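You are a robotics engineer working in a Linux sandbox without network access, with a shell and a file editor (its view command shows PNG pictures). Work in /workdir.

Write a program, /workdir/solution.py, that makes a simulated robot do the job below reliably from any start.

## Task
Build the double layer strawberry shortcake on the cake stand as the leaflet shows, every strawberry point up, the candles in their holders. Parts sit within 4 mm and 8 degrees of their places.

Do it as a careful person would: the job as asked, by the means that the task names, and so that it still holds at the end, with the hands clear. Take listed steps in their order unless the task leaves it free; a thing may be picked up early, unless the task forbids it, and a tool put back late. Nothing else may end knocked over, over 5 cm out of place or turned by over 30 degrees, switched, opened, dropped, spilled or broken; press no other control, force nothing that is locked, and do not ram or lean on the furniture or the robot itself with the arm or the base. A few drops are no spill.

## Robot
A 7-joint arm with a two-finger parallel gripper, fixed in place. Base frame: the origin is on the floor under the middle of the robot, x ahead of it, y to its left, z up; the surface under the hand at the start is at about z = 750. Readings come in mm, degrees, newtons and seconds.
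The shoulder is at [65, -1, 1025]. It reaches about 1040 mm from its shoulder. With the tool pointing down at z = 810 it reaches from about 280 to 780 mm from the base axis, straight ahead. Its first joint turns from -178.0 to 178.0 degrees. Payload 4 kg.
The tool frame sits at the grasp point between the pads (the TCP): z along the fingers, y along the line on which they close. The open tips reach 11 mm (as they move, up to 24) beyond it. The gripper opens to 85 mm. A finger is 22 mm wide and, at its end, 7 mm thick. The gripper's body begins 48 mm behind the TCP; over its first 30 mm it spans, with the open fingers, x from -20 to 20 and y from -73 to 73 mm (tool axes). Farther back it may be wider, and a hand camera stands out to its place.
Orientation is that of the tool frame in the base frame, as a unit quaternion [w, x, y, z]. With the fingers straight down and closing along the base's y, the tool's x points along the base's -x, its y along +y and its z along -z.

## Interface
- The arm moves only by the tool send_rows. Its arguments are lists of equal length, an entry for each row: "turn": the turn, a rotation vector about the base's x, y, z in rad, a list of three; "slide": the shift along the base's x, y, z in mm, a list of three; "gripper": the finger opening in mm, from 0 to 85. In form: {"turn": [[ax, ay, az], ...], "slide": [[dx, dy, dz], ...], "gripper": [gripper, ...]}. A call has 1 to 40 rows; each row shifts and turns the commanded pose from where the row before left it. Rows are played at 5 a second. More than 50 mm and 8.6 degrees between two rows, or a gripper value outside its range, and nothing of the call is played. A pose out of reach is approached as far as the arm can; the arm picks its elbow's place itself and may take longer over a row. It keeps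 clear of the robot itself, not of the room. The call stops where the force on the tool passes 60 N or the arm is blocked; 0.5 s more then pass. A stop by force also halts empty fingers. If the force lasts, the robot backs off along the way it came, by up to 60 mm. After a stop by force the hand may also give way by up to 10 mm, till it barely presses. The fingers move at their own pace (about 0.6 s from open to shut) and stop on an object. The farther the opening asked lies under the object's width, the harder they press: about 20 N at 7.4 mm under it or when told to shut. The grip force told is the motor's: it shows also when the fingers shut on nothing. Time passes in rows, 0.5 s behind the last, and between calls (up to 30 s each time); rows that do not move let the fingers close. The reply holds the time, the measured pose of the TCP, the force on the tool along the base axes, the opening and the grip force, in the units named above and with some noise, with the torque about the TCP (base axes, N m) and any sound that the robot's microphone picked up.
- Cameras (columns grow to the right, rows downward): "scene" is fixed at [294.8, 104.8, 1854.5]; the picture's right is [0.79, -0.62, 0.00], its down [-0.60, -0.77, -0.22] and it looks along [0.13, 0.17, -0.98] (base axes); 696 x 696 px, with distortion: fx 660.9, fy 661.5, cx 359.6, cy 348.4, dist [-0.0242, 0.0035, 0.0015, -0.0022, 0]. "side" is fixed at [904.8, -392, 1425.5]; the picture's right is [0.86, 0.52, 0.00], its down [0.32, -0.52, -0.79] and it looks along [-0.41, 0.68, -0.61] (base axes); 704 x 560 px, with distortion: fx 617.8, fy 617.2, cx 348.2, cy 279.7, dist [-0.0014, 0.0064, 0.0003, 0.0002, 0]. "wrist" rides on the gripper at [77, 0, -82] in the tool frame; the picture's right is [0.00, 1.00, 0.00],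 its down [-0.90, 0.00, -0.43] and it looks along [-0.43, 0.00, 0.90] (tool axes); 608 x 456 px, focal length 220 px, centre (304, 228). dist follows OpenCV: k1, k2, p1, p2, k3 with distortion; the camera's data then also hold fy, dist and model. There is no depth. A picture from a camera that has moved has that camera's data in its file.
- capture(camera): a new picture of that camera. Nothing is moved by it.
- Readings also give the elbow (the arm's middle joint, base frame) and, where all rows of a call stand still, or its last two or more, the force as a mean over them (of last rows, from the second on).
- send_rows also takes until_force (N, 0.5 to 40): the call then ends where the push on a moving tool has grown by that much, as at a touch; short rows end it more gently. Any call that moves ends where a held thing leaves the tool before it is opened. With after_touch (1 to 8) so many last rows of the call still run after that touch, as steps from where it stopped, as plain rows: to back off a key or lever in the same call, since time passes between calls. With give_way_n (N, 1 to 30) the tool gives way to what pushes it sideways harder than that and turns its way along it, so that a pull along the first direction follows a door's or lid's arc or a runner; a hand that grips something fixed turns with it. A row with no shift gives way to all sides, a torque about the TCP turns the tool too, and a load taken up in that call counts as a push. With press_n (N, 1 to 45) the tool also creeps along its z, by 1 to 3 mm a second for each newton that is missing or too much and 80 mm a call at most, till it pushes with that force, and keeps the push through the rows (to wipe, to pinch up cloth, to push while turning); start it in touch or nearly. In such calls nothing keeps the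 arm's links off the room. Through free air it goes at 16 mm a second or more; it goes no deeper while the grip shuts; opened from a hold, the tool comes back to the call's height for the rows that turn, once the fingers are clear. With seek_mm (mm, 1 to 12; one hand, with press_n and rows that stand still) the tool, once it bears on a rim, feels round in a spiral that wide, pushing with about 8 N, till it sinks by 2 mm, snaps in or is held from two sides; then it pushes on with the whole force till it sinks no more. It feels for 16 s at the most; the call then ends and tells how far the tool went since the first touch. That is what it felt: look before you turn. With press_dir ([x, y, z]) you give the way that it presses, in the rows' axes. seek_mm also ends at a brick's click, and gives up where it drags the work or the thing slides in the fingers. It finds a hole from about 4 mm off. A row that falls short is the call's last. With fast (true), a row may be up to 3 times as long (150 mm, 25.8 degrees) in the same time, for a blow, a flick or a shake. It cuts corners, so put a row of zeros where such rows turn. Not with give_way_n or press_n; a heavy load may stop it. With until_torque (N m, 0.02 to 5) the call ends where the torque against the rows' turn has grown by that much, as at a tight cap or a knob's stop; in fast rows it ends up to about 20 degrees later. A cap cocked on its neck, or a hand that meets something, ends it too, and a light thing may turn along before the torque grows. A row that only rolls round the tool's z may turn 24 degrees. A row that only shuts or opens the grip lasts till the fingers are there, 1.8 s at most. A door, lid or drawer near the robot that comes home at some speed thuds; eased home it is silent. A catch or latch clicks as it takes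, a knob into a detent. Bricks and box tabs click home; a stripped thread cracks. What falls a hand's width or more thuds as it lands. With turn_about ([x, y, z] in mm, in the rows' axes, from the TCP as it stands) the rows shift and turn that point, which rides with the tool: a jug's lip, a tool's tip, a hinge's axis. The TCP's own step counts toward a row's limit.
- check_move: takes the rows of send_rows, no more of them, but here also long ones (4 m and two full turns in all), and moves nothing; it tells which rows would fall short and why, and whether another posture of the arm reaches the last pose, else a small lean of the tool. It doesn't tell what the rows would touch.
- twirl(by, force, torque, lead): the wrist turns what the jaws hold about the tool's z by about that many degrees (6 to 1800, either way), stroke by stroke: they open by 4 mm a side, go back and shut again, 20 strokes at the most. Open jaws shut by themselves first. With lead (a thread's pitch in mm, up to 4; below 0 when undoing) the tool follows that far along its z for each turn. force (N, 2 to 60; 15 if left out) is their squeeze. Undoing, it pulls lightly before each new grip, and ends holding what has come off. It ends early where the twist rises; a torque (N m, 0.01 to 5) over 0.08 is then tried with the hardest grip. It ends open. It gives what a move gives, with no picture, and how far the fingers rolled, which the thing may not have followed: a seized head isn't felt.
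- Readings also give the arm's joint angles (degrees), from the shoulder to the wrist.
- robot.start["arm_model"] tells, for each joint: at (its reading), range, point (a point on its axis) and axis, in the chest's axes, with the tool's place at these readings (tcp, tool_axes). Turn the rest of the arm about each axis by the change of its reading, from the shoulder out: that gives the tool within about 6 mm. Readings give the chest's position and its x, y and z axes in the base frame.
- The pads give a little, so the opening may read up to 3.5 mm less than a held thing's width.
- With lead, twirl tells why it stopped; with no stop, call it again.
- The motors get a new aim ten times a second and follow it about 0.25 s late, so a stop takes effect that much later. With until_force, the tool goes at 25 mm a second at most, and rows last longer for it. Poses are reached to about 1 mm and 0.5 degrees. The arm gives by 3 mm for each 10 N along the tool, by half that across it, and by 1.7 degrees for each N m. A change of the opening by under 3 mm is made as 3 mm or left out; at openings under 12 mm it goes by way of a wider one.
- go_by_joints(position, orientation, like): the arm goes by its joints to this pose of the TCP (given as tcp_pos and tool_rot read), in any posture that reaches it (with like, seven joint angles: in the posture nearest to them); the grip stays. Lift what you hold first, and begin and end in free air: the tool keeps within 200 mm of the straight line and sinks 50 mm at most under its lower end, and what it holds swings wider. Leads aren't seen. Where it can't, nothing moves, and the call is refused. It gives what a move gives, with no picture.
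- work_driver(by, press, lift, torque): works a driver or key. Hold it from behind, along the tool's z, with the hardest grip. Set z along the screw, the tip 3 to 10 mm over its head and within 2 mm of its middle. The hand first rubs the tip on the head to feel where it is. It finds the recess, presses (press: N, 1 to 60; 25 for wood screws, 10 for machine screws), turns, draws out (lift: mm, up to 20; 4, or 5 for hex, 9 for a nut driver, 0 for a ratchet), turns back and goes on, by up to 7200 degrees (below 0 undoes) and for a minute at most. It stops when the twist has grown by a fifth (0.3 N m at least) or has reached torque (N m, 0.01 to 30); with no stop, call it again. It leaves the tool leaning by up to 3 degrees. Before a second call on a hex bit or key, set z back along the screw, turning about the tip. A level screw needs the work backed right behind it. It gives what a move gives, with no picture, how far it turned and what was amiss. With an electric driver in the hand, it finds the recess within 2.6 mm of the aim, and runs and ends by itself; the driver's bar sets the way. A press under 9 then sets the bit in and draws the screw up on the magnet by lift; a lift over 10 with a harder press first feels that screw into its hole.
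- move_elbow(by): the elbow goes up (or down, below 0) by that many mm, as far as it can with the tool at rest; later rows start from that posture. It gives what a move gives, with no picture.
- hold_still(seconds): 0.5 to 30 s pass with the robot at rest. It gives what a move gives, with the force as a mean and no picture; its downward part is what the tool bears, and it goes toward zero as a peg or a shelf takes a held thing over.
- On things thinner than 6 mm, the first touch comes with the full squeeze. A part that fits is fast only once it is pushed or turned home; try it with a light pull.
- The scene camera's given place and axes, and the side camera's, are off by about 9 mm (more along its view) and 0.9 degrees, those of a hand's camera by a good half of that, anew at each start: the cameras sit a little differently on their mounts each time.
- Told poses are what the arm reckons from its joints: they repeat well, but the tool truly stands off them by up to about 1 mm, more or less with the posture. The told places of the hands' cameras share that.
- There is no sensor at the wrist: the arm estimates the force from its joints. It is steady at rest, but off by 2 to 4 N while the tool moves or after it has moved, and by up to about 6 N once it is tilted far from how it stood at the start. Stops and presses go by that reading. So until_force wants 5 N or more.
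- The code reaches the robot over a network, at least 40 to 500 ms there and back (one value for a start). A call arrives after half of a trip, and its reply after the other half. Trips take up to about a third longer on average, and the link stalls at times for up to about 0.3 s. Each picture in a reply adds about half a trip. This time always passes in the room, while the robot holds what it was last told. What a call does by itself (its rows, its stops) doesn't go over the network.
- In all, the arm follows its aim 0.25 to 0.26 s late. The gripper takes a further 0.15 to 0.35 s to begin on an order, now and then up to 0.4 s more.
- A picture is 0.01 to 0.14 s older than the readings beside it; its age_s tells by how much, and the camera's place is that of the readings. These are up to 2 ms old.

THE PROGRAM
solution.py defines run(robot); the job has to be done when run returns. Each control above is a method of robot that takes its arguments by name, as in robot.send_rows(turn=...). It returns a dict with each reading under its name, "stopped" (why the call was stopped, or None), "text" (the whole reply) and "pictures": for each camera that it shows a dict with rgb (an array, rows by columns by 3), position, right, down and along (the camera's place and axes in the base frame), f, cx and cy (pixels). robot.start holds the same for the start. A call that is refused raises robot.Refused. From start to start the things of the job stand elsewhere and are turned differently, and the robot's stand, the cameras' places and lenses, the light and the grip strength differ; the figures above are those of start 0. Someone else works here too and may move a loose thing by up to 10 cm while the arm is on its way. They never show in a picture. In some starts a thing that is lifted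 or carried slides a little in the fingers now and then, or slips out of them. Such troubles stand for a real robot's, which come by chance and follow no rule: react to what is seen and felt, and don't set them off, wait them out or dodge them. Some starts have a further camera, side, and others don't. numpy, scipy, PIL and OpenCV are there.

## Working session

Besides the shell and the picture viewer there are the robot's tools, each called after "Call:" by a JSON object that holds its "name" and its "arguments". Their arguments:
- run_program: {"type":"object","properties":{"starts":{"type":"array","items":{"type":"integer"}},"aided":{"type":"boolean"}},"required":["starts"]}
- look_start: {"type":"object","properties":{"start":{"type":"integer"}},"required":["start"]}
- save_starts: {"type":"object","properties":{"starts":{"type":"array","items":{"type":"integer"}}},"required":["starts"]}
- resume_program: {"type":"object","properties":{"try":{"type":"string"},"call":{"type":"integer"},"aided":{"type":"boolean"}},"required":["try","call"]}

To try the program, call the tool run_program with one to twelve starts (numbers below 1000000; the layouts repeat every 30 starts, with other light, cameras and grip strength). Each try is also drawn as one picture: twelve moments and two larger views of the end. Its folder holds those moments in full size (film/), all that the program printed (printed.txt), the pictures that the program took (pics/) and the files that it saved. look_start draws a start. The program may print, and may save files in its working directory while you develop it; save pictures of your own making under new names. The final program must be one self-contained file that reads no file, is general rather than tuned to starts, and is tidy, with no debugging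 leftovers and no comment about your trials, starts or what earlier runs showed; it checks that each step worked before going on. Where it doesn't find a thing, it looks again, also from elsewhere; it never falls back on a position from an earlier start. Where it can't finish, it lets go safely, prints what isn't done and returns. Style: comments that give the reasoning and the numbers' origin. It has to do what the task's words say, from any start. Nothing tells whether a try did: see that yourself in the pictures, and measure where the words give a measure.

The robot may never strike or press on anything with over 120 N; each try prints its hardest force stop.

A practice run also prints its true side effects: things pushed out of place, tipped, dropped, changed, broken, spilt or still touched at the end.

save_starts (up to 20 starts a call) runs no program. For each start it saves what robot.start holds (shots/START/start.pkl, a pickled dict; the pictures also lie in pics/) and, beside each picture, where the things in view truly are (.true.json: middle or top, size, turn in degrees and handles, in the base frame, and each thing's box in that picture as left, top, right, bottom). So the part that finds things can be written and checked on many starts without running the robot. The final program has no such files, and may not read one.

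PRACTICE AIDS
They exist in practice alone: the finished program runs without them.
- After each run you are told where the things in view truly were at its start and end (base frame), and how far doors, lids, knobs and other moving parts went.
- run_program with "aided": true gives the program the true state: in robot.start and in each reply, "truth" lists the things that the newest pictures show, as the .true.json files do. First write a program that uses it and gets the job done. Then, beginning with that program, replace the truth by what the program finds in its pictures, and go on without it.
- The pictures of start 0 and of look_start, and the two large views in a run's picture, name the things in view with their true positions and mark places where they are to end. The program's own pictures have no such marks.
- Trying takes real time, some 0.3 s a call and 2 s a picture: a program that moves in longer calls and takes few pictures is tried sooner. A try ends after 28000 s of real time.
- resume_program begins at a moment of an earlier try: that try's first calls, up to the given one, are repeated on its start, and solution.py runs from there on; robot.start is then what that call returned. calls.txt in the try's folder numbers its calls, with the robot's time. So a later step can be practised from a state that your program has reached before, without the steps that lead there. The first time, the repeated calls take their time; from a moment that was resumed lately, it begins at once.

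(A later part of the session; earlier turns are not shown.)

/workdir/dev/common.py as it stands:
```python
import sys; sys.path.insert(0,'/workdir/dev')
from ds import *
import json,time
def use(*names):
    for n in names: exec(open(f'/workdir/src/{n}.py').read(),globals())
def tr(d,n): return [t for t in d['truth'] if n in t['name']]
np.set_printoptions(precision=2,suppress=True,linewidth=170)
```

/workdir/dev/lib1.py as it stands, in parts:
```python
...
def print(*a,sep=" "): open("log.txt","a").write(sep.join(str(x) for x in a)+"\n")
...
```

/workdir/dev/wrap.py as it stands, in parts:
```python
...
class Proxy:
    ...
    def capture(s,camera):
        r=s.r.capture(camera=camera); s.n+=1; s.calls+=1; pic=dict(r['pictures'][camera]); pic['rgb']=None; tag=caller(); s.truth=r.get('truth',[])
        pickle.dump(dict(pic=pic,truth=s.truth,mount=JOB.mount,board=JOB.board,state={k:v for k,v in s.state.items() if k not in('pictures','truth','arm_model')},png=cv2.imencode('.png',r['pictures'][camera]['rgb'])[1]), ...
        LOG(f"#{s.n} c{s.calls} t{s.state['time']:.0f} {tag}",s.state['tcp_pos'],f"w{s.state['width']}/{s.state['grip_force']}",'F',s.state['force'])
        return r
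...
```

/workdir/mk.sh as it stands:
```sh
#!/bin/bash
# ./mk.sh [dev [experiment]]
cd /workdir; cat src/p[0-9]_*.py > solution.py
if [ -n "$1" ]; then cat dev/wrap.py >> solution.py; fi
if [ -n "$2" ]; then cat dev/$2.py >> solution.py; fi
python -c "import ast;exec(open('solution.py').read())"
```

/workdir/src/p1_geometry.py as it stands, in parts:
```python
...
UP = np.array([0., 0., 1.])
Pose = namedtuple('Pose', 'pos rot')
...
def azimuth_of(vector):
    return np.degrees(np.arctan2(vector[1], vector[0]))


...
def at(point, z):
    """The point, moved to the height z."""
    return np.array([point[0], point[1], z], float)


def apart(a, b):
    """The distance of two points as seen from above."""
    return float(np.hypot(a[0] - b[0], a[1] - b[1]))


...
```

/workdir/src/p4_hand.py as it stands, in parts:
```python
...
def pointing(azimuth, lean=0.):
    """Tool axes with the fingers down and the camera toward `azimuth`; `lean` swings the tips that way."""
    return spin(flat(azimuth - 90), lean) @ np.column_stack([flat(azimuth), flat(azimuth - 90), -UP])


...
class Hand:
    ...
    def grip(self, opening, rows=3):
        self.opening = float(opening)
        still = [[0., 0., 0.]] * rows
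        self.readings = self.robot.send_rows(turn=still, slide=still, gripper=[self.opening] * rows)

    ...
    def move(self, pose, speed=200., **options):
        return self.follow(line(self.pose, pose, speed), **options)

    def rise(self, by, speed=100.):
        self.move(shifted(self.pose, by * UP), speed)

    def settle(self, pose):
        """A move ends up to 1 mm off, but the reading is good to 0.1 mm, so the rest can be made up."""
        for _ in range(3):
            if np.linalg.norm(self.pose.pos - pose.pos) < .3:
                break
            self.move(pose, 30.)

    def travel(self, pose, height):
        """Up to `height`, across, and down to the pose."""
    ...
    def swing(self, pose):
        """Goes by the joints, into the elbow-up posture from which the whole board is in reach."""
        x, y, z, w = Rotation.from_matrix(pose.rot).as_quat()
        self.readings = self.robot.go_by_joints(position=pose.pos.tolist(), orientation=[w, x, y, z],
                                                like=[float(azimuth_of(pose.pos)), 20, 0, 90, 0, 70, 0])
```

Call:
{"name": "run_program", "arguments": {"starts": [3,11,5], "aided": true}}

```text
start 3: the program ran to its end; ended at 673 s after 251 calls; force stops 0; side effects: cake berry5 broken; picture: runs/038_start3/film.png
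truly, at the start (base frame, mm): cake stand middle [547.0, 365.0, 777.0], turned -45.0 degrees; bottom sponge layer middle [363.0, 584.0, 825.0], turned -35.0 degrees; top sponge layer middle [767.0, 181.0, 816.0], turned -35.0 degrees; hulled strawberry middle [298.0, 349.0, 777.0], turned -45.0 degrees; hulled strawberry middle [319.0, 421.0, 777.0], turned 2.0 degrees; hulled strawberry middle [244.0, 397.0, 777.0], turned 49.0 degrees; hulled strawberry middle [268.0, 471.0, 777.0], turned 96.0 degrees; hulled strawberry middle [196.0, 451.0, 777.0], turned 143.0 degrees; hulled strawberry middle [212.0, 518.0, 777.0], turned -170.0 degrees; hulled strawberry middle [148.0, 504.0, 777.0], turned -123.0 degrees; hulled strawberry middle [530.0, 114.0, 777.0], turned -76.0 degrees; hulled strawberry middle [600.0, 133.0, 777.0], turned -29.0 degrees; hulled strawberry middle [585.0, 67.0, 777.0], turned 18.0 degrees; hulled strawberry middle [650.0, 81.0, 777.0], turned 65.0 degrees; hulled strawberry middle [633.0, 14.0, 777.0], turned 112.0 degrees; hulled strawberry middle [705.0, 34.0, 777.0], turned 159.0 degrees
truly, at the end (base frame, mm): cake stand middle [547.0, 365.0, 777.0], turned -45.0 degrees; bottom sponge layer middle [363.0, 584.0, 825.0], turned -35.0 degrees; top sponge layer middle [767.0, 181.0, 816.0], turned -35.0 degrees; hulled strawberry middle [298.0, 349.0, 777.0], turned -45.0 degrees; hulled strawberry middle [319.0, 421.0, 777.0], turned 2.0 degrees; hulled strawberry middle [244.0, 397.0, 777.0], turned 49.0 degrees; hulled strawberry middle [238.0, 433.0, 777.0], turned 94.0 degrees; hulled strawberry middle [196.0, 451.0, 777.0], turned 141.0 degrees; hulled strawberry middle [212.0, 518.0, 777.0], turned -170.0 degrees; hulled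 strawberry middle [148.0, 504.0, 777.0], turned -122.0 degrees; hulled strawberry middle [530.0, 114.0, 777.0], turned -76.0 degrees; hulled strawberry middle [600.0, 133.0, 777.0], turned -29.0 degrees; hulled strawberry middle [585.0, 67.0, 777.0], turned 18.0 degrees; hulled strawberry middle [650.0, 81.0, 777.0], turned 65.0 degrees; hulled strawberry middle [633.0, 14.0, 777.0], turned 112.0 degrees; hulled strawberry middle [705.0, 34.0, 777.0], turned 159.0 degrees

start 11: the program ran to its end; ended at 709 s after 229 calls; force stops 0; side effects: none; picture: runs/038_start11/film.png
truly, at the start (base frame, mm): cake stand middle [547.0, 365.0, 777.0], turned -45.0 degrees; bottom sponge layer middle [363.0, 584.0, 825.0], turned -35.0 degrees; top sponge layer middle [767.0, 181.0, 816.0], turned -35.0 degrees; hulled strawberry middle [298.0, 349.0, 777.0], turned -45.0 degrees; hulled strawberry middle [319.0, 421.0, 777.0], turned 2.0 degrees; hulled strawberry middle [244.0, 397.0, 777.0], turned 49.0 degrees; hulled strawberry middle [268.0, 471.0, 777.0], turned 96.0 degrees; hulled strawberry middle [197.0, 451.0, 777.0], turned 143.0 degrees; hulled strawberry middle [212.0, 518.0, 777.0], turned -170.0 degrees; hulled strawberry middle [148.0, 504.0, 777.0], turned -123.0 degrees; hulled strawberry middle [530.0, 114.0, 777.0], turned -76.0 degrees; hulled strawberry middle [600.0, 133.0, 777.0], turned -29.0 degrees; hulled strawberry middle [585.0, 67.0, 777.0], turned 18.0 degrees; hulled strawberry middle [650.0, 81.0, 777.0], turned 65.0 degrees; hulled strawberry middle [633.0, 14.0, 777.0], turned 112.0 degrees; hulled strawberry middle [705.0, 34.0, 777.0], turned 159.0 degrees
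truly, at the end (base frame, mm): cake stand middle [547.0, 365.0, 777.0], turned -45.0 degrees; bottom sponge layer middle [363.0, 584.0, 825.0], turned -35.0 degrees; top sponge layer middle [767.0, 181.0, 816.0], turned -35.0 degrees; hulled strawberry middle [298.0, 349.0, 777.0], turned -45.0 degrees; hulled strawberry middle [319.0, 421.0, 777.0], turned 2.0 degrees; hulled strawberry middle [244.0, 397.0, 777.0], turned 49.0 degrees; hulled strawberry middle [268.0, 471.0, 777.0], turned 96.0 degrees; hulled strawberry middle [197.0, 451.0, 777.0], turned 143.0 degrees; hulled strawberry middle [212.0, 518.0, 777.0], turned -170.0 degrees; hulled strawberry middle [149.0, 504.0, 777.0], turned -121.0 degrees; hulled strawberry middle [530.0, 114.0, 777.0], turned -76.0 degrees; hulled strawberry middle [600.0, 133.0, 777.0], turned -29.0 degrees; hulled strawberry middle [585.0, 67.0, 777.0], turned 18.0 degrees; hulled strawberry middle [650.0, 81.0, 777.0], turned 65.0 degrees; hulled strawberry middle [633.0, 14.0, 777.0], turned 112.0 degrees; hulled strawberry middle [705.0, 34.0, 777.0], turned 159.0 degrees

start 5: the program ran to its end; ended at 683 s after 243 calls; force stops 0; side effects: none; picture: runs/038_start5/film.png
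truly, at the start (base frame, mm): cake stand middle [539.0, 379.0, 777.0], turned -45.0 degrees; bottom sponge layer middle [355.0, 598.0, 825.0], turned -35.0 degrees; top sponge layer middle [758.0, 195.0, 816.0], turned -35.0 degrees; hulled strawberry middle [289.0, 363.0, 777.0], turned -45.0 degrees; hulled strawberry middle [311.0, 435.0, 777.0], turned 2.0 degrees; hulled strawberry middle [236.0, 411.0, 777.0], turned 49.0 degrees; hulled strawberry middle [259.0, 485.0, 777.0], turned 96.0 degrees; hulled strawberry middle [188.0, 465.0, 777.0], turned 143.0 degrees; hulled strawberry middle [204.0, 532.0, 777.0], turned -170.0 degrees; hulled strawberry middle [139.0, 518.0, 777.0], turned -123.0 degrees; hulled strawberry middle [521.0, 128.0, 777.0], turned -76.0 degrees; hulled strawberry middle [591.0, 147.0, 777.0], turned -29.0 degrees; hulled strawberry middle [576.0, 81.0, 777.0], turned 18.0 degrees; hulled strawberry middle [641.0, 95.0, 777.0], turned 65.0 degrees; hulled strawberry middle [625.0, 28.0, 777.0], turned 112.0 degrees; hulled strawberry middle [696.0, 48.0, 777.0], turned 159.0 degrees
truly, at the end (base frame, mm): cake stand middle [539.0, 379.0, 777.0], turned -45.0 degrees; bottom sponge layer middle [355.0, 598.0, 825.0], turned -35.0 degrees; top sponge layer middle [758.0, 195.0, 816.0], turned -35.0 degrees; hulled strawberry middle [289.0, 363.0, 777.0], turned -45.0 degrees; hulled strawberry middle [311.0, 435.0, 777.0], turned 2.0 degrees; hulled strawberry middle [236.0, 411.0, 777.0], turned 49.0 degrees; hulled strawberry middle [259.0, 485.0, 777.0], turned 96.0 degrees; hulled strawberry middle [188.0, 466.0, 777.0], turned 143.0 degrees; hulled strawberry middle [204.0, 532.0, 777.0], turned -170.0 degrees; hulled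 strawberry middle [139.0, 518.0, 777.0], turned -122.0 degrees; hulled strawberry middle [521.0, 128.0, 777.0], turned -76.0 degrees; hulled strawberry middle [591.0, 147.0, 777.0], turned -29.0 degrees; hulled strawberry middle [576.0, 81.0, 777.0], turned 18.0 degrees; hulled strawberry middle [641.0, 95.0, 777.0], turned 65.0 degrees; hulled strawberry middle [625.0, 28.0, 777.0], turned 112.0 degrees; hulled strawberry middle [696.0, 48.0, 777.0], turned 159.0 degrees
```

```bash
cd /workdir && for s in 3 11 5; do echo == $s; cat runs/038_start$s/log.txt; done
```

```text
== 3
(0, 27.0) 27.6/0.2 27.1/0.8 28.1/1.4 27.1/0.9 27.1/0.5 27.1/1.1 27.1/1.1 27.1/0.4 27.1/1.0 26.9/0.1
(0, 26.8) 27.1/1.7 27.6/0.7 27.6/1.8 27.6/1.3 27.6/1.2 27.6/0.6 27.1/0.8 27.1/0.5 27.1/0.2 26.9/0.0
(0, 26.6) 27.6/1.1 27.1/1.0 27.6/2.1 27.1/1.6 27.1/1.4 26.9/2.0 26.9/1.2 26.9/1.5 26.9/1.3 26.9/0.2
(0, 26.4) 27.1/1.0 27.1/1.1 27.6/2.4 26.9/2.1 26.9/1.4 27.1/0.8 27.1/0.5 27.1/0.4 27.1/1.7 26.9/0.1
(0, 26.2) 26.9/1.5 !2.4:29.2/2.2>26.0/0.1>26.0/0.1>26.0/0.1 27.6/3.0 26.9/2.3 26.9/2.4 26.9/1.4 26.9/1.8 26.9/1.9 !2.0:29.7/1.1>26.0/0.0>26.0/0.0>26.0/0.1 26.0/0.0
(31, 26.8) 27.1/1.6 27.6/2.0 !1.8:30.4/0.2>26.9/0.7>26.9/0.4>26.9/0.4 27.1/1.2 27.1/0.7 27.1/0.8 27.1/0.7 27.1/0.6 27.1/0.1 26.9/0.1
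(31, 26.6) 27.6/0.8 27.6/1.4 27.1/1.7 27.6/0.8 27.6/0.5 27.6/0.2 27.1/1.3 26.9/1.7 26.9/0.1 26.9/0.1
(31, 26.4) 27.1/1.4 27.6/1.7 26.9/1.5 27.1/1.4 27.1/1.2 26.9/1.3 26.9/1.6 27.1/1.3 26.0/0.1 26.9/0.1
(31, 26.2) 26.9/1.9 27.6/2.2 26.9/2.5 26.9/1.9 26.9/2.5 26.9/1.4 26.9/1.6 26.9/2.0 26.0/0.1 26.0/0.1
== 11
(0, 27.0) 27.5/0.1 27.5/0.1 27.3/0.4 27.3/0.7 27.3/1.2 27.3/1.0 27.3/0.8 27.3/1.4 27.3/1.1 27.3/1.0
(0, 26.8) 27.3/1.2 26.8/1.3 27.3/0.4 27.3/0.3 27.3/1.5 27.3/0.9 27.3/0.5 27.3/0.7 27.3/0.1 27.3/1.0
(0, 26.6) 27.3/0.7 27.3/0.8 26.8/1.9 26.8/1.5 26.8/1.4 26.8/1.8 26.8/1.8 26.8/1.5 26.8/1.7 26.8/1.5
(0, 26.4) 26.8/1.9 26.8/1.7 27.3/0.7 27.3/1.0 27.3/1.1 27.3/1.2 27.3/1.2 27.3/1.3 27.3/1.1 27.3/1.2
(0, 26.2) 27.3/1.2 26.8/1.2 26.8/2.5 26.8/2.4 26.8/2.5 26.8/2.6 26.8/1.9 26.8/1.9 26.8/1.8 26.8/1.9
(31, 26.8) 27.3/0.8 27.3/0.5 26.8/1.4 26.8/0.9 26.8/1.1 26.8/0.9 26.8/1.1 26.8/1.3 26.8/1.3 26.8/0.9
(31, 26.6) 26.8/1.9 27.3/0.6 27.3/0.8 27.3/0.7 27.3/1.5 27.3/1.1 27.3/1.4 27.3/1.4 27.3/1.0 27.3/1.4
(31, 26.4) 27.3/0.5 26.8/2.0 26.8/1.9 26.8/1.8 26.8/2.2 26.8/1.9 26.8/1.9 26.8/2.1 26.8/2.2 26.8/1.9
(31, 26.2) 26.8/2.5 27.3/0.9 26.8/0.8 26.8/1.5 26.8/1.2 26.8/1.1 26.8/1.3 26.8/1.2 26.8/0.9 26.8/1.0
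== 5
(0, 27.0) 27.3/1.5 !2.1:26.7/4.7>27.3/0.9>27.3/1.4>27.3/0.9 27.3/1.0 27.3/0.9 27.3/0.9 27.3/1.5 27.3/1.1 27.3/1.7 27.3/0.9 27.3/1.2
(0, 26.8) 27.6/0.4 27.3/0.3 26.7/1.1 27.3/0.2 26.7/1.1 26.7/1.6 26.7/1.8 26.7/1.2 26.7/1.6 27.3/0.4
(0, 26.6) 27.3/1.4 27.3/1.2 27.3/1.6 26.7/1.5 27.3/0.7 27.3/1.0 27.3/1.3 27.3/1.3 27.3/1.1 26.7/0.9
(0, 26.4) 27.3/1.5 27.3/0.7 26.7/1.0 27.3/0.7 26.7/1.8 26.7/1.2 26.7/1.1 26.7/1.3 26.7/0.7 27.3/0.8
(0, 26.2) 27.3/1.9 26.7/1.4 26.7/1.7 26.7/1.4 26.7/1.4 26.7/1.9 26.7/2.2 26.7/1.8 26.7/1.6 26.7/1.2
(31, 26.8) 27.3/1.2 27.3/1.5 27.3/1.0 27.3/1.1 27.3/1.3 27.3/1.2 27.3/1.0 27.3/0.9 27.3/1.1 27.3/1.7
(31, 26.6) 27.3/1.7 26.7/1.2 27.3/0.9 26.7/1.5 26.7/1.2 26.7/1.0 26.7/0.9 26.7/0.8 27.3/0.1 26.7/1.0
(31, 26.4) !2.0:30.0/0.9>26.7/0.5>26.7/0.8>26.7/0.7 27.3/0.6 26.7/1.4 27.3/1.1 27.3/1.2 27.3/1.4 27.3/0.9 27.3/1.0 26.7/1.2 27.3/1.1
(31, 26.2) 27.6/2.1 26.7/1.2 26.7/1.1 26.7/1.2 26.7/1.2 26.7/1.4 26.7/1.3 26.7/1.4 26.7/1.9 26.7/1.5
```

```bash
cd /workdir && cat > dev/g2.py <<'E'

def experiment(robot):
    R=robot.r; out={}
    def rows(g,n,d=0.):
        return R.send_rows(turn=[[0,0,0.]]*n,slide=[[0,0,d]]*n,gripper=[g]*n)
    for rep in range(14):
        for a,b in ((45,26.2),(29.7,26.2)):
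            for n in (1,2,3,4,5):
                r0=rows(45,3); 
                if a!=45: r0=rows(a,5)
                r=rows(b,n,.5 if rep%2 else -.5); s=f"{r['width']}/{r['grip_force']}"
                r=R.hold_still(seconds=.5)
                if abs(r['width']-26.2)>.8: s+=f">{r['width']}"
                out.setdefault((a,n),[]).append(s)
    open('log.txt','w').write(''.join(f'{key} '+' '.join(v)+'\n' for key,v in sorted(out.items())))
E
./mk.sh dev g2
```

```text
(no output)
```

Call:
{"name": "run_program", "arguments": {"starts": [3], "aided": true}}

```text
start 3: the program ran to its end; ended at 730 s after 490 calls; force stops 0; side effects: none; picture: runs/039_start3/film.png
truly, at the start (base frame, mm): cake stand middle [547.0, 365.0, 777.0], turned -45.0 degrees; bottom sponge layer middle [363.0, 584.0, 825.0], turned -35.0 degrees; top sponge layer middle [767.0, 181.0, 816.0], turned -35.0 degrees; hulled strawberry middle [298.0, 349.0, 777.0], turned -45.0 degrees; hulled strawberry middle [319.0, 421.0, 777.0], turned 2.0 degrees; hulled strawberry middle [244.0, 397.0, 777.0], turned 49.0 degrees; hulled strawberry middle [268.0, 471.0, 777.0], turned 96.0 degrees; hulled strawberry middle [196.0, 451.0, 777.0], turned 143.0 degrees; hulled strawberry middle [212.0, 518.0, 777.0], turned -170.0 degrees; hulled strawberry middle [148.0, 504.0, 777.0], turned -123.0 degrees; hulled strawberry middle [530.0, 114.0, 777.0], turned -76.0 degrees; hulled strawberry middle [600.0, 133.0, 777.0], turned -29.0 degrees; hulled strawberry middle [585.0, 67.0, 777.0], turned 18.0 degrees; hulled strawberry middle [650.0, 81.0, 777.0], turned 65.0 degrees; hulled strawberry middle [633.0, 14.0, 777.0], turned 112.0 degrees; hulled strawberry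 middle [705.0, 34.0, 777.0], turned 159.0 degrees
truly, at the end (base frame, mm): cake stand middle [547.0, 365.0, 777.0], turned -45.0 degrees; bottom sponge layer middle [363.0, 584.0, 825.0], turned -35.0 degrees; top sponge layer middle [767.0, 181.0, 816.0], turned -35.0 degrees; hulled strawberry middle [298.0, 349.0, 777.0], turned -45.0 degrees; hulled strawberry middle [319.0, 421.0, 777.0], turned 2.0 degrees; hulled strawberry middle [244.0, 397.0, 777.0], turned 49.0 degrees; hulled strawberry middle [268.0, 471.0, 777.0], turned 96.0 degrees; hulled strawberry middle [196.0, 451.0, 777.0], turned 143.0 degrees; hulled strawberry middle [212.0, 518.0, 777.0], turned -170.0 degrees; hulled strawberry middle [148.0, 504.0, 777.0], turned -123.0 degrees; hulled strawberry middle [530.0, 114.0, 777.0], turned -76.0 degrees; hulled strawberry middle [600.0, 133.0, 777.0], turned -29.0 degrees; hulled strawberry middle [585.0, 67.0, 777.0], turned 18.0 degrees; hulled strawberry middle [650.0, 81.0, 777.0], turned 65.0 degrees; hulled strawberry middle [633.0, 14.0, 777.0], turned 112.0 degrees; hulled strawberry middle [705.0, 34.0, 777.0], turned 159.0 degrees
```

```bash
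cd /workdir && cat runs/039_start3/log.txt
```

```text
(29.7, 1) 26.5/0.1 26.5/0.1 26.0/0.0 26.0/0.1 26.0/0.0 26.0/0.0 26.0/0.1 26.0/0.1 26.0/0.0 26.0/0.0 26.0/0.0 26.0/0.0 26.0/0.1 25.5/0.1
(29.7, 2) 26.5/0.1 26.5/0.1 26.0/0.1 26.0/0.1 26.0/0.0 26.0/0.1 26.0/0.1 26.0/0.1 26.0/0.0 26.0/0.1 26.0/0.1 26.0/0.0 25.5/0.0 25.5/0.1
(29.7, 3) 26.5/0.0 26.5/0.0 26.0/0.0 26.0/0.1 26.0/0.0 26.0/0.0 26.0/0.0 26.0/0.1 26.0/0.1 26.0/0.1 26.0/0.0 26.0/0.0 25.5/0.1 25.5/0.1
(29.7, 4) 26.5/0.2 26.5/0.0 26.0/0.1 26.0/0.0 26.0/0.0 26.0/0.1 26.0/0.0 26.0/0.1 26.0/0.0 26.0/0.1 26.0/0.0 26.0/0.0 25.5/0.1 25.5/0.2
(29.7, 5) 26.0/0.1 26.5/0.1 26.0/0.0 26.0/0.0 26.0/0.1 26.0/0.1 26.0/0.0 26.0/0.1 26.0/0.1 26.0/0.0 26.0/0.0 26.0/0.0 25.5/0.0 25.5/0.1
(45, 1) 26.5/0.0 26.0/0.2 26.5/0.1 26.0/0.0 26.0/0.1 26.0/0.2 26.0/0.0 26.0/0.1 26.0/0.1 26.0/0.0 26.0/0.0 26.0/0.1 26.0/0.1 25.5/0.1
(45, 2) 26.5/0.0 26.0/0.1 26.5/0.0 26.0/0.2 26.0/0.0 26.0/0.0 26.0/0.0 26.0/0.1 26.0/0.1 26.0/0.1 26.0/0.0 26.0/0.1 26.0/0.1 25.5/0.1
(45, 3) 26.5/0.1 26.5/0.0 26.5/0.1 26.0/0.0 26.0/0.0 26.0/0.1 26.0/0.1 26.0/0.0 26.0/0.1 26.0/0.1 26.0/0.0 26.0/0.1 26.0/0.0 25.5/0.0
(45, 4) 26.5/0.1 26.5/0.2 26.5/0.1 26.0/0.1 26.0/0.1 26.0/0.1 26.0/0.1 26.0/0.0 26.0/0.0 26.0/0.1 26.0/0.0 26.0/0.1 26.0/0.1 25.5/0.2
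(45, 5) 26.5/0.0 26.5/0.1 26.5/0.1 26.0/0.0 26.0/0.1 26.0/0.1 26.0/0.1 26.0/0.1 26.0/0.0 26.0/0.0 26.0/0.1 26.0/0.0 26.0/0.0 25.5/0.2
```

```bash
cd /workdir && head -5 runs/039_start3/calls.txt; python - <<'E'
import numpy as np
T=[float(l.split()[1]) for l in open('runs/039_start3/calls.txt') if l.split()[0].isdigit()]
d=np.diff([0]+T); i=0; out={}
for rep in range(14):
  for a in (45,29.7):
    for n in (1,2,3,4,5):
      out.setdefault('open',[]).append(d[i]); i+=1
      if a!=45: out.setdefault('via',[]).append(d[i]); i+=1
      out.setdefault((a,n),[]).append(d[i]); i+=1
      out.setdefault('hold',[]).append(d[i]); i+=1
for k,v in out.items(): print(k,' '.join(f'{x:.1f}' for x in v[:45]))
E
```

```text
1 1.6 s send_rows
2 2.8 s send_rows
3 3.9 s hold_still
4 5.7 s send_rows
5 7.1 s send_rows
open 1.6 1.8 1.6 1.6 1.6 1.6 1.6 1.6 1.6 1.6 1.6 1.6 1.6 1.8 1.6 1.6 1.6 1.6 1.6 1.7 1.6 1.6 1.6 1.6 1.6 1.4 1.6 1.6 1.6 1.6 1.6 1.6 1.8 1.6 1.6 1.7 1.7 1.6 1.6 1.6 1.6 1.6 1.7 1.4 1.8
(45, 1) 1.2 1.2 1.0 1.2 1.0 1.2 1.3 1.2 1.2 1.2 1.4 1.2 1.2 1.2
hold 1.1 1.1 1.1 1.1 1.1 1.1 1.1 1.1 1.1 1.1 1.1 1.1 1.1 1.1 1.1 1.1 1.1 1.1 1.1 1.1 1.1 1.1 1.1 1.1 1.1 1.1 1.1 1.1 1.1 1.1 1.1 1.1 1.1 1.1 1.1 1.1 1.1 1.1 1.1 1.1 1.1 1.1 1.1 1.1 1.1
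(45, 2) 1.4 1.6 1.2 1.4 1.4 1.4 1.6 1.4 1.4 1.4 1.4 1.4 1.4 1.4
(45, 3) 1.6 1.6 1.8 1.6 1.6 1.6 1.6 1.6 1.8 1.8 1.6 1.6 1.6 1.6
(45, 4) 1.8 2.0 1.8 2.0 1.8 1.8 1.8 1.8 1.8 1.9 1.8 1.8 1.8 1.8
(45, 5) 2.0 2.0 2.0 2.0 2.0 2.0 2.0 2.0 2.0 2.0 2.0 2.0 2.0 2.1
via 2.0 2.1 2.0 1.8 2.0 2.0 2.0 1.8 2.0 1.8 2.0 2.0 2.0 1.8 2.0 2.0 2.0 1.8 2.0 2.4 2.0 2.0 2.0 2.0 2.1 2.0 2.0 2.0 2.0 2.0 1.8 2.0 2.0 2.2 2.0 1.8 1.8 2.2 2.0 2.1 2.0 2.0 2.1 2.0 2.0
(29.7, 1) 1.3 1.4 1.3 1.2 1.3 1.3 1.3 1.3 1.3 1.3 1.3 1.5 1.3 1.4
(29.7, 2) 1.5 1.5 1.0 1.0 1.5 1.5 1.5 1.0 1.5 1.5 1.5 1.0 1.0 1.0
(29.7, 3) 1.2 1.2 1.3 1.2 1.2 1.2 1.2 1.2 1.2 1.2 1.7 1.2 1.2 1.2
(29.7, 4) 1.4 1.4 1.4 1.4 1.4 1.4 1.4 1.9 1.4 1.4 1.4 1.4 1.5 1.4
(29.7, 5) 1.6 1.6 1.6 1.6 1.6 1.6 1.7 1.6 1.6 1.6 1.6 1.6 1.6 1.6
```

```bash
cd /workdir && cat > dev/g3.py <<'E'

def experiment(robot):
    R=robot.r; hand=Hand(R)
    B=[np.array(t['centre'],float) for t in robot.start['truth'] if 'straw' in t['name']]
    B.sort(key=azimuth_of,reverse=True)
    hand.swing(Pose(at(B[0],960),pointing(azimuth_of(B[0]))))
    hand.grip(0,4); F=hand.squeeze; hand.grip(85)
    def goto(b):
        hand.opening=45.
        for _ in range(3):
            hand.travel(Pose(b+70*UP,pointing(azimuth_of(b))),890)
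            n=min([np.array(t['centre'],float) for t in R.capture(camera='wrist')['truth'] if 'straw' in t['name']],key=lambda c:apart(c,b))
            d=apart(n,b); b=n
            if d<3: break
        g=Pose(b+17*UP,pointing(azimuth_of(b))); hand.move(g); hand.settle(g)
        return b
    k=0; b=goto(B[0]); still=[[0.,0.,0.]]
    out={}; ev=[]
    def rows(g): 
        hand.opening=g[-1]; hand.readings=R.send_rows(turn=still*len(g),slide=still*len(g),gripper=list(g)); return hand.readings
    for rep in range(REPS):
        for name,(pre,seq) in TRIALS.items():
            rows(pre)
            t0=hand.readings['time']; r=rows(seq)
            out.setdefault(name,[]).append((r['width'],r['grip_force']))
            if r['stopped'] or r['grip_force']>4.5 or r['width']>28.3:
                s=f"{name} rep{rep} berry{b} {r['time']-t0:.1f} {(r['stopped'] or '')[:17]} {r['width']}/{r['grip_force']}"
                for _ in range(3):
                    r=hand.readings=R.hold_still(seconds=.5); s+=f" >{r['width']}/{r['grip_force']}"
                ev.append(s); hand.grip(45); k+=1
                if k<len(B): b=goto(B[k])
            if k>=len(B): break
        if k>=len(B): break
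    hand.grip(45); hand.rise(80)
    open('log.txt','w').write(f'F {F}\n'+''.join(f'{key} n{len(v)} force q {np.quantile([x[1] for x in v],[0,.05,.25,.5,.75,1])} width q {np.quantile([x[0] for x in v],[0,.1,.5,.9,1])}\n' for key,v in out.items())+'\n'.join(ev)+'\n')
REPS=60
TRIALS={'A':([45],[26.6]*10),'B':([45,45,45,30,30,30,30,30],[26.6]*10),'C':([45],[26.9]*10),'D':([36],[26.6]*10)}
E
./mk.sh dev g3
```

```text
(no output)
```

Call:
{"name": "run_program", "arguments": {"starts": [3,5,13], "aided": true}}

```text
start 3: the program ran to its end; ended at 1115 s after 491 calls; force stops 0; side effects: none; picture: runs/040_start3/film.png
truly, at the start (base frame, mm): cake stand middle [547.0, 365.0, 777.0], turned -45.0 degrees; bottom sponge layer middle [363.0, 584.0, 825.0], turned -35.0 degrees; top sponge layer middle [767.0, 181.0, 816.0], turned -35.0 degrees; hulled strawberry middle [298.0, 349.0, 777.0], turned -45.0 degrees; hulled strawberry middle [319.0, 421.0, 777.0], turned 2.0 degrees; hulled strawberry middle [244.0, 397.0, 777.0], turned 49.0 degrees; hulled strawberry middle [268.0, 471.0, 777.0], turned 96.0 degrees; hulled strawberry middle [196.0, 451.0, 777.0], turned 143.0 degrees; hulled strawberry middle [212.0, 518.0, 777.0], turned -170.0 degrees; hulled strawberry middle [148.0, 504.0, 777.0], turned -123.0 degrees; hulled strawberry middle [530.0, 114.0, 777.0], turned -76.0 degrees; hulled strawberry middle [600.0, 133.0, 777.0], turned -29.0 degrees; hulled strawberry middle [585.0, 67.0, 777.0], turned 18.0 degrees; hulled strawberry middle [650.0, 81.0, 777.0], turned 65.0 degrees; hulled strawberry middle [633.0, 14.0, 777.0], turned 112.0 degrees; hulled strawberry middle [705.0, 34.0, 777.0], turned 159.0 degrees
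truly, at the end (base frame, mm): cake stand middle [547.0, 365.0, 777.0], turned -45.0 degrees; bottom sponge layer middle [363.0, 584.0, 825.0], turned -35.0 degrees; top sponge layer middle [767.0, 181.0, 816.0], turned -35.0 degrees; hulled strawberry middle [298.0, 349.0, 777.0], turned -45.0 degrees; hulled strawberry middle [319.0, 421.0, 777.0], turned 2.0 degrees; hulled strawberry middle [244.0, 397.0, 777.0], turned 49.0 degrees; hulled strawberry middle [268.0, 471.0, 777.0], turned 96.0 degrees; hulled strawberry middle [196.0, 451.0, 777.0], turned 143.0 degrees; hulled strawberry middle [212.0, 518.0, 777.0], turned -170.0 degrees; hulled strawberry middle [148.0, 503.0, 777.0], turned -121.0 degrees; hulled strawberry middle [530.0, 114.0, 777.0], turned -76.0 degrees; hulled strawberry middle [600.0, 133.0, 777.0], turned -29.0 degrees; hulled strawberry middle [585.0, 67.0, 777.0], turned 18.0 degrees; hulled strawberry middle [650.0, 81.0, 777.0], turned 65.0 degrees; hulled strawberry middle [633.0, 14.0, 777.0], turned 112.0 degrees; hulled strawberry middle [705.0, 34.0, 777.0], turned 159.0 degrees

start 5: the program ran to its end; ended at 1151 s after 488 calls; force stops 0; side effects: none; picture: runs/040_start5/film.png
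truly, at the start (base frame, mm): cake stand middle [539.0, 379.0, 777.0], turned -45.0 degrees; bottom sponge layer middle [355.0, 598.0, 825.0], turned -35.0 degrees; top sponge layer middle [758.0, 195.0, 816.0], turned -35.0 degrees; hulled strawberry middle [289.0, 363.0, 777.0], turned -45.0 degrees; hulled strawberry middle [311.0, 435.0, 777.0], turned 2.0 degrees; hulled strawberry middle [236.0, 411.0, 777.0], turned 49.0 degrees; hulled strawberry middle [259.0, 485.0, 777.0], turned 96.0 degrees; hulled strawberry middle [188.0, 465.0, 777.0], turned 143.0 degrees; hulled strawberry middle [204.0, 532.0, 777.0], turned -170.0 degrees; hulled strawberry middle [139.0, 518.0, 777.0], turned -123.0 degrees; hulled strawberry middle [521.0, 128.0, 777.0], turned -76.0 degrees; hulled strawberry middle [591.0, 147.0, 777.0], turned -29.0 degrees; hulled strawberry middle [576.0, 81.0, 777.0], turned 18.0 degrees; hulled strawberry middle [641.0, 95.0, 777.0], turned 65.0 degrees; hulled strawberry middle [625.0, 28.0, 777.0], turned 112.0 degrees; hulled strawberry middle [696.0, 48.0, 777.0], turned 159.0 degrees
truly, at the end (base frame, mm): cake stand middle [539.0, 379.0, 777.0], turned -45.0 degrees; bottom sponge layer middle [355.0, 598.0, 825.0], turned -35.0 degrees; top sponge layer middle [758.0, 195.0, 816.0], turned -35.0 degrees; hulled strawberry middle [289.0, 363.0, 777.0], turned -45.0 degrees; hulled strawberry middle [311.0, 435.0, 777.0], turned 2.0 degrees; hulled strawberry middle [236.0, 411.0, 777.0], turned 49.0 degrees; hulled strawberry middle [259.0, 485.0, 777.0], turned 96.0 degrees; hulled strawberry middle [188.0, 465.0, 777.0], turned 143.0 degrees; hulled strawberry middle [204.0, 532.0, 777.0], turned -170.0 degrees; hulled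 strawberry middle [138.0, 518.0, 777.0], turned -120.0 degrees; hulled strawberry middle [521.0, 128.0, 777.0], turned -76.0 degrees; hulled strawberry middle [591.0, 147.0, 777.0], turned -29.0 degrees; hulled strawberry middle [576.0, 81.0, 777.0], turned 18.0 degrees; hulled strawberry middle [641.0, 95.0, 777.0], turned 65.0 degrees; hulled strawberry middle [625.0, 28.0, 777.0], turned 112.0 degrees; hulled strawberry middle [696.0, 48.0, 777.0], turned 159.0 degrees

start 13: the program ran to its end; ended at 1216 s after 491 calls; force stops 0; side effects: none; picture: runs/040_start13/film.png
truly, at the start (base frame, mm): cake stand middle [547.0, 365.0, 777.0], turned -45.0 degrees; bottom sponge layer middle [363.0, 584.0, 825.0], turned -35.0 degrees; top sponge layer middle [767.0, 181.0, 816.0], turned -35.0 degrees; hulled strawberry middle [298.0, 349.0, 777.0], turned -45.0 degrees; hulled strawberry middle [319.0, 421.0, 777.0], turned 2.0 degrees; hulled strawberry middle [244.0, 397.0, 777.0], turned 49.0 degrees; hulled strawberry middle [268.0, 471.0, 777.0], turned 96.0 degrees; hulled strawberry middle [196.0, 451.0, 777.0], turned 143.0 degrees; hulled strawberry middle [212.0, 518.0, 777.0], turned -170.0 degrees; hulled strawberry middle [148.0, 504.0, 777.0], turned -123.0 degrees; hulled strawberry middle [530.0, 114.0, 777.0], turned -76.0 degrees; hulled strawberry middle [600.0, 133.0, 777.0], turned -29.0 degrees; hulled strawberry middle [585.0, 67.0, 777.0], turned 18.0 degrees; hulled strawberry middle [650.0, 81.0, 777.0], turned 65.0 degrees; hulled strawberry middle [633.0, 14.0, 777.0], turned 112.0 degrees; hulled strawberry middle [705.0, 34.0, 777.0], turned 159.0 degrees
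truly, at the end (base frame, mm): cake stand middle [547.0, 365.0, 777.0], turned -45.0 degrees; bottom sponge layer middle [363.0, 584.0, 825.0], turned -35.0 degrees; top sponge layer middle [766.0, 181.0, 816.0], turned -35.0 degrees; hulled strawberry middle [298.0, 349.0, 777.0], turned -45.0 degrees; hulled strawberry middle [319.0, 421.0, 777.0], turned 2.0 degrees; hulled strawberry middle [244.0, 397.0, 777.0], turned 49.0 degrees; hulled strawberry middle [268.0, 471.0, 777.0], turned 96.0 degrees; hulled strawberry middle [197.0, 451.0, 777.0], turned 143.0 degrees; hulled strawberry middle [212.0, 518.0, 777.0], turned -170.0 degrees; hulled strawberry middle [148.0, 503.0, 777.0], turned -121.0 degrees; hulled strawberry middle [530.0, 114.0, 777.0], turned -76.0 degrees; hulled strawberry middle [600.0, 133.0, 777.0], turned -29.0 degrees; hulled strawberry middle [585.0, 67.0, 777.0], turned 18.0 degrees; hulled strawberry middle [650.0, 81.0, 777.0], turned 65.0 degrees; hulled strawberry middle [633.0, 14.0, 777.0], turned 112.0 degrees; hulled strawberry middle [705.0, 34.0, 777.0], turned 159.0 degrees
```

```bash
cd /workdir; for s in 3 5 13; do echo == $s; cat runs/040_start$s/log.txt; done
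```

```text
== 3
F 21.0
A n60 force q [0.4 0.6 0.8 1.  1.2 1.6] width q [26.9 27.1 27.1 27.1 27.6]
B n60 force q [0.4 0.5 1.  1.3 1.5 2. ] width q [26.9 26.9 26.9 27.1 27.6]
C n60 force q [0.  0.  0.7 1.  1.2 1.7] width q [27.1 27.1 27.1 27.1 27.6]
D n60 force q [0.5 0.7 1.2 1.4 1.5 1.8] width q [26.9 26.9 26.9 26.9 27.6]

== 5
F 18.9
A n60 force q [0.1 0.4 0.6 0.9 1.1 1.4] width q [27.3 27.3 27.3 27.6 27.6]
B n60 force q [0.3 0.6 1.  1.2 1.5 2.1] width q [26.7 26.7 26.7 27.6 27.6]
C n60 force q [0.  0.3 0.7 0.9 1.  1.8] width q [27.3 27.3 27.3 27.6 27.6]
D n60 force q [0.6 0.7 1.  1.2 1.3 1.7] width q [26.7 26.7 26.7 27.3 27.6]

== 13
F 31.9
A n60 force q [0.4 0.6 0.8 1.1 1.2 1.8] width q [27.4 27.4 27.4 27.4 27.4]
B n60 force q [0.  0.4 0.8 0.9 1.1 1.6] width q [27.4 27.4 27.4 27.4 27.7]
C n60 force q [0.  0.  0.2 0.3 0.5 0.8] width q [27.4 27.4 27.4 27.7 27.7]
D n60 force q [0.3 1.  1.3 1.5 1.7 2.1] width q [27. 27. 27. 27. 27.]
```

```bash
cd /workdir && sed -n 1,75p runs/037_start3/log.txt | grep -E "fit|draw_bottom \[" | cut -c1-170
```

```text
    fit fit_layer TOP [765.7 180.9 828.2] moved [-1.1 -0.9  0.2] yaw -34.9 tilt 0.0 share 0.83 | vs truth [-1.3 -0.1  0.2] tilt 0 yaw -35.0
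    fit find_stand STAND [546.8 364.8 762. ] moved [-1.1 -3.1  0. ] yaw 0.0 tilt 0.0 share 0.95 | vs truth [-0.2 -0.2  0. ] tilt 0
    fit fit_layer BOTTOM [363.  584.1 827.8] moved [ 0.2  0.3 -0.2] yaw 10.1 tilt 0.0 share 0.64 | vs truth [-0.   0.1 -0.7] tilt 0 yaw -35.0
#11 c25 t61 draw_bottom [406.0, 516.0, 903.2] w40.0/0.1 F [-0.9, 0.2, 0.6]
    fit draw_bottom BOTTOM [363.4 584.  827.8] moved [ 0.5 -0.1  0. ] yaw 10.0 tilt 0.0 share 0.36 | vs truth [ 0.4  0.  -0.7] tilt 0 yaw -35.0
    fit fit_layer BOTTOM [543.3 363.8 824.1] moved [-0.5 -1.  -0.4] yaw 1.8 tilt 0.0 share 0.70 | vs truth [-0.7 -0.2 -0.4] tilt 0 yaw -43.0
#13 c39 t108 draw_bottom [572.1, 439.0, 901.0] w40.5/0.1 F [-1.6, -1.9, 0.7]
    fit draw_bottom BOTTOM [543.3 363.5 824.5] moved [ 0.  -0.3  0. ] yaw 1.9 tilt 0.0 share 0.39 | vs truth [-0.7 -0.5  0. ] tilt 0 yaw -43.0
    fit fit_layer BOTTOM [544.  367.2 824. ] moved [ 0.2 -0.6 -0.5] yaw 3.2 tilt 0.0 share 0.65 | vs truth [-0.   0.2 -0.5] tilt 0 yaw -42.0
#15 c51 t131 draw_bottom [570.3, 442.7, 900.6] w40.5/0.0 F [-1.2, -0.8, 1.5]
    fit draw_bottom BOTTOM [544.1 366.6 824.5] moved [ 0.2 -0.6  0. ] yaw 3.5 tilt 0.0 share 0.38 | vs truth [ 0.1 -0.4  0. ] tilt 0 yaw -42.0
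    fit fit_layer BOTTOM [543.4 366.3 823.9] moved [-0.4  1.5 -0.7] yaw 3.5 tilt 0.0 share 0.65 | vs truth [-0.6  0.3 -0.6] tilt 0 yaw -42.0
#17 c63 t153 draw_bottom [569.9, 442.7, 901.1] w40.5/0.1 F [-1.6, -1.2, -0.7]
    fit draw_bottom BOTTOM [543.4 365.7 824.5] moved [ 0.  -0.6  0. ] yaw 3.6 tilt 0.0 share 0.39 | vs truth [-0.6 -0.3  0. ] tilt 0 yaw -42.0
    fit fit_layer BOTTOM [543.6 366.6 824. ] moved [-0.1 -1.2 -0.5] yaw 3.5 tilt 0.0 share 0.65 | vs truth [-0.4  0.6 -0.5] tilt 0 yaw -41.0
#19 c75 t177 draw_bottom [569.7, 442.3, 900.9] w40.5/0.1 F [-0.8, -1.3, 1.0]
    fit draw_bottom BOTTOM [543.9 365.9 824.5] moved [ 0.2 -0.7  0. ] yaw 3.7 tilt 0.0 share 0.39 | vs truth [-0.1 -0.1  0. ] tilt 0 yaw -41.0
    fit fit_layer BOTTOM [544.4 366.5 824.1] moved [ 0.6 -1.3 -0.4] yaw 3.4 tilt 0.0 share 0.65 | vs truth [-0.6  0.5 -0.4] tilt 0 yaw -42.0
#21 c87 t199 draw_bottom [570.6, 441.9, 901.1] w39.6/0.1 F [-1.0, 0.0, -0.4]
    fit draw_bottom BOTTOM [544.2 366.3 824.5] moved [-0.2 -0.2  0. ] yaw 3.6 tilt 0.0 share 0.38 | vs truth [-0.8  0.3  0. ] tilt 0 yaw -42.0
    fit fit_layer BOTTOM [544.5 366.7 824. ] moved [ 0.7 -1.2 -0.5] yaw 3.8 tilt 0.0 share 0.65 | vs truth [-0.5 -0.3 -0.5] tilt 0 yaw -41.0
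#23 c99 t222 draw_bottom [570.5, 442.6, 900.4] w40.5/0.1 F [-0.9, -1.2, 2.0]
    fit draw_bottom BOTTOM [544.6 366.3 824.5] moved [ 0.2 -0.4  0. ] yaw 4.0 tilt 0.0 share 0.37 | vs truth [-0.4 -0.7  0. ] tilt 0 yaw -41.0
    fit fit_layer BOTTOM [543.7 365.6 824. ] moved [-0.1  0.8 -0.5] yaw 3.9 tilt 0.0 share 0.69 | vs truth [-0.3  0.6 -0.5] tilt 0 yaw -41.0
```

```bash
cd /workdir && for r in 035_start2 036_start13 036_start2 036_start5 036_start6; do echo "== $r"; grep -nE -B2 -A2 "left the|lost|drop" runs/$r/log.txt | cut -c1-200 | head -24; done
```

```text
== 035_start2
== 036_start13
== 036_start2
== 036_start5
== 036_start6
```

```bash
cd /workdir && cat dev/v1.py | head -60; sed -n 100,114p runs/037_start3/log.txt | cut -c1-190;  sed -n 206,234p runs/037_start3/log.txt | cut -c1-190
```

```text
from common import *; import common
use('p1_geometry','p2_kit','p3_vision'); from common import *
M=pickle.load(open('/workdir/dev/mount2.pkl','rb'))
OFF={'runs/018_start1':(-.8,.3),'runs/019_start2':(.3,-.2),'runs/019_start3':(-.25,-.2),'runs/019_start4':(.8,.45),'runs/019_start5':(.15,-.7),'runs/019_start6':(-.87,.33),'runs/019_start7':(-.37,-.74),'runs/019_start11':(.7,.4),'runs/019_start13':(-.1,-.23)}
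def vw(run,f): d=load(f); return View(d['pic'],M[run][:6]),d
def tool(d):
    w,x,y,z=d['state']['tool_rot']; return Pose(np.array(d['state']['tcp_pos'],float),Rotation.from_quat([x,y,z,w]).as_matrix())
def draw(v,shape,pose,sc=3,box=None):
    im=cv2.resize(np.clip(v.rgb,0,255).astype(np.uint8),None,fx=sc,fy=sc,interpolation=cv2.INTER_CUBIC)
    e=find_edges(v,shape,pose,2); P=v.project(placed(pose,e.points))
    for p,q,w in zip(P,e.pixels,e.weights):
        cv2.circle(im,tuple(((p+.5)*sc).astype(int).tolist()),1,(0,0,255),-1)
        if w>.5: cv2.circle(im,tuple(((q+.5)*sc).astype(int).tolist()),1,(0,255,0),-1)
    if box is None: lo=np.maximum(P.min(0)-12,0); hi=P.max(0)+12; box=np.r_[lo,hi]
    x0,y0,x1,y1=(np.array(box)*sc).astype(int); return im[y0:y1,x0:x1]
def refine(build,par,cases,free,its=4,reaches=(4,2,2)):
    from scipy.spatial import cKDTree
    par=np.array(par,float)
    for it in range(its):
        S=build(par); A=[];b=[];out=[]; C=np.concatenate([c for c,_ in S]); tree=cKDTree(C); Ds=[np.concatenate([c for c,_ in build(par+np.eye(len(par))[i]*.1)])-C for i in range(len(par))]
        for views,pose in cases:
            pose,share=fit(views,S,pose,free,reaches); out.append((pose,share)); J=[];K=[];G=[]
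            for v in views:
                e=find_edges(v,S,pose,2); g=edge_gaps(e,pose); w=e.weights/np.sqrt(1+(g/.5)**2); dd,idx=tree.query(e.points)
                J.append(w[:,None]*np.array([(edge_gaps(e._replace(points=e.points+D[idx]),pose)-g)/.1 for D in Ds]).T); K.append(w[:,None]*np.array([(edge_gaps(e,varied(pose,np.eye(6)[i]*.1))-g)/.1 for i in free]).T); G.append(w*g)
            J,K,G=map(np.concatenate,(J,K,G)); Pm=np.linalg.pinv(K); A.append(J-K@(Pm@J)); b.append(-(G-K@(Pm@G)))
        A=np.concatenate(A); b=np.concatenate(b); par=par+1.3*np.linalg.solve(A.T@A+3*np.eye(len(par)),A.T@b); print(par,'share',np.mean([o[1] for o in out]).round(3))
    return par,out
> place_berry c137
#32 c139 t293 hover_over_berry [195.9, 450.8, 863.8] w45.5/0.0 F [-0.5, -0.5, 1.9]
#33 c141 t295 hover_over_berry [206.8, 530.1, 864.1] w45.5/0.0 F [-0.7, -0.2, 0.7]
    fit hover_over_berry BERRY [208.1 529.7 762. ] moved [-0.6  0.3  0. ] yaw 0.0 tilt 0.0 share 0.94 | vs truth [0.1 0.7 0. ] tilt 0
#34 c145 t300 pick_berry [208.1, 529.5, 794.1] w45.5/0.0 F [-1.1, 0.4, 0.0]
    fit held_berry BERRY [207.8 529.6 762.1] moved [-0.4 -0.1  0. ] yaw 0.0 tilt 0.0 share 0.90 | vs truth [-0.2  0.6  0.1] tilt 0
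  grip pick_berry 25.6 -> 27.1/2.9 Fz 0.0
#35 c148 t304 pick_berry [207.9, 530.0, 819.3] w27.1/3.6 F [-0.6, -0.1, -1.2]
    fit held_berry BERRY [207.4 530.3 787.3] moved [-0.3  0.   0. ] yaw 0.0 tilt 0.0 share 0.80 | vs truth [-0.6  0.3  0.3] tilt 0
#36 c150 t309 place_berry [593.2, 422.6, 895.7] w27.1/3.4 F [0.0, -1.0, 0.8]
    fit held_berry BERRY [593.  422.8 863.7] moved [ 0.3 -0.3  0. ] yaw 0.0 tilt 0.0 share 0.76 | vs truth [ 0.  -0.2 -0.3] tilt 0
    fit place_berry BOTTOM [543.4 365.2 824.5] moved [-0.3 -0.4  0. ] yaw 4.1 tilt 0.0 share 0.37 | vs truth [-0.6  0.2  0. ] tilt 0 yaw -41.0
  grip place_berry 38.0 -> 38.0/0.1 Fz 1.7
#37 c157 t319 place_berry [593.1, 422.0, 901.7] w38.0/0.0 F [-0.9, 0.2, -0.4]
    fit place_berry BERRY [593.7 422.3 824.5] moved [ 0.6 -0.3  0. ] yaw 0.0 tilt 0.0 share 0.74 | vs truth [-0.3  0.3 -0.5] tilt 0
> place_top c278
#70 c280 t503 find_layer [718.8, 169.2, 931.6] w72.0/0.0 F [0.1, -0.4, -0.8]
    fit fit_layer TOP [765.9 180.9 828.2] moved [ 0.2 -0.1 -0. ] yaw -34.9 tilt 0.0 share 0.82 | vs truth [-0.1 -0.1  0.2] tilt 0 yaw -35.0
#71 c282 t507 place_top [779.9, 200.5, 880.0] w25.5/0.1 F [1.0, -0.7, 1.1]
    fit place_top TOP [766.2 181.1 828.2] moved [0.2 0.2 0. ] yaw -34.9 tilt 0.0 share 0.59 | vs truth [0.2 0.1 0.2] tilt 0 yaw -35.0
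  grip place_top 10.6 -> 14.5/15.4 Fz 0.6
  grip place_top -1 -> 12.4/7.7 Fz 0.6
#72 c290 t525 place_top [735.9, 137.1, 908.7] w12.4/7.1 F [1.4, 1.9, -5.0]
#73 c293 t537 place_top [504.7, 322.6, 1014.5] w12.4/7.5 F [0.9, -1.2, -4.2]
#74 c296 t547 place_top [563.3, 382.0, 925.5] w12.4/7.2 F [-2.4, -3.2, 3.0]
  grip place_top 26.0 -> 26.5/0.1 Fz 1.3
  grip place_top -1 -> 26.5/0.1 Fz 1.3
#75 c301 t556 find_layer [495.3, 331.8, 1005.4] w72.9/0.1 F [1.4, 0.4, 0.0]
    fit fit_layer TOP [544.7 364.2 893.8] moved [ 0.9 -0.6 -0.7] yaw -45.9 tilt 0.0 share 0.73 | vs truth [-0.3  0.2 -1.2] tilt 0 yaw -46.0
> lay_berries c301
> place_berry c301
#76 c303 t561 hover_over_berry [632.6, 13.2, 863.7] w44.9/0.0 F [-0.1, -0.9, 1.9]
    fit hover_over_berry BERRY [632.9  13.8 762. ] moved [-1.1 -0.6  0. ] yaw 0.0 tilt 0.0 share 0.94 | vs truth [-0.1 -0.2  0. ] tilt 0
#77 c308 t567 pick_berry [632.9, 14.3, 794.2] w44.9/0.0 F [0.4, -1.0, 0.5]
    fit held_berry BERRY [632.9  13.8 762.2] moved [ 0.1 -0.6  0. ] yaw 0.0 tilt 0.0 share 0.83 | vs truth [-0.1 -0.2  0.2] tilt 0
  grip pick_berry 25.6 -> 27.1/2.6 Fz 0.5
#78 c311 t570 pick_berry [632.9, 14.4, 819.0] w27.1/2.5 F [-0.2, -0.7, 0.7]
    fit held_berry BERRY [632.5  14.5 787. ] moved [-0.3  0.   0. ] yaw 0.0 tilt 0.0 share 0.73 | vs truth [-0.5  0.5  0. ] tilt 0
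#79 c313 t575 place_berry [595.6, 312.8, 966.0] w27.1/3.5 F [-0.4, -0.4, 0.7]
    fit held_berry BERRY [595.4 312.7 934. ] moved [0.1 0.1 0. ] yaw 0.0 tilt 0.0 share 0.72 | vs truth [-0.6 -0.3  0. ] tilt 0
    fit place_berry TOP [544.2 364.3 893.8] moved [-0.5  0.1  0. ] yaw -45.7 tilt 0.0 share 0.54 | vs truth [-0.8  0.3 -1.2] tilt 0 yaw -46.0
  grip place_berry 38.0 -> 38.0/0.0 Fz 2.3
#80 c321 t586 place_berry [595.3, 312.8, 971.4] w38.0/0.0 F [0.0, -0.5, -0.3]
    fit place_berry BERRY [594.5 312.2 893.8] moved [ 0.  -0.6  0. ] yaw 0.0 tilt 0.0 share 0.76 | vs truth [-0.5 -0.8 -2.2] tilt 0
```

```bash
cd /workdir && for r in 035_start2 036_start13 036_start2 036_start5 036_start6; do echo "== $r"; ls runs/$r | grep -v pkl | tr '\n' ' '; cat runs/$r/log.txt runs/$r/printed.txt 2>/dev/null | grep -iE "berry|stop" | cut -c1-140 | head -22; done
```

```text
== 035_start2
calls.txt film film.png log.txt pics printed.txt solution.py == 036_start13
calls.txt film film.png log.txt pics printed.txt solution.py == 036_start2
calls.txt film film.png log.txt pics printed.txt solution.py == 036_start5
calls.txt film film.png log.txt pics printed.txt solution.py == 036_start6
calls.txt film film.png log.txt pics printed.txt solution.py 
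```

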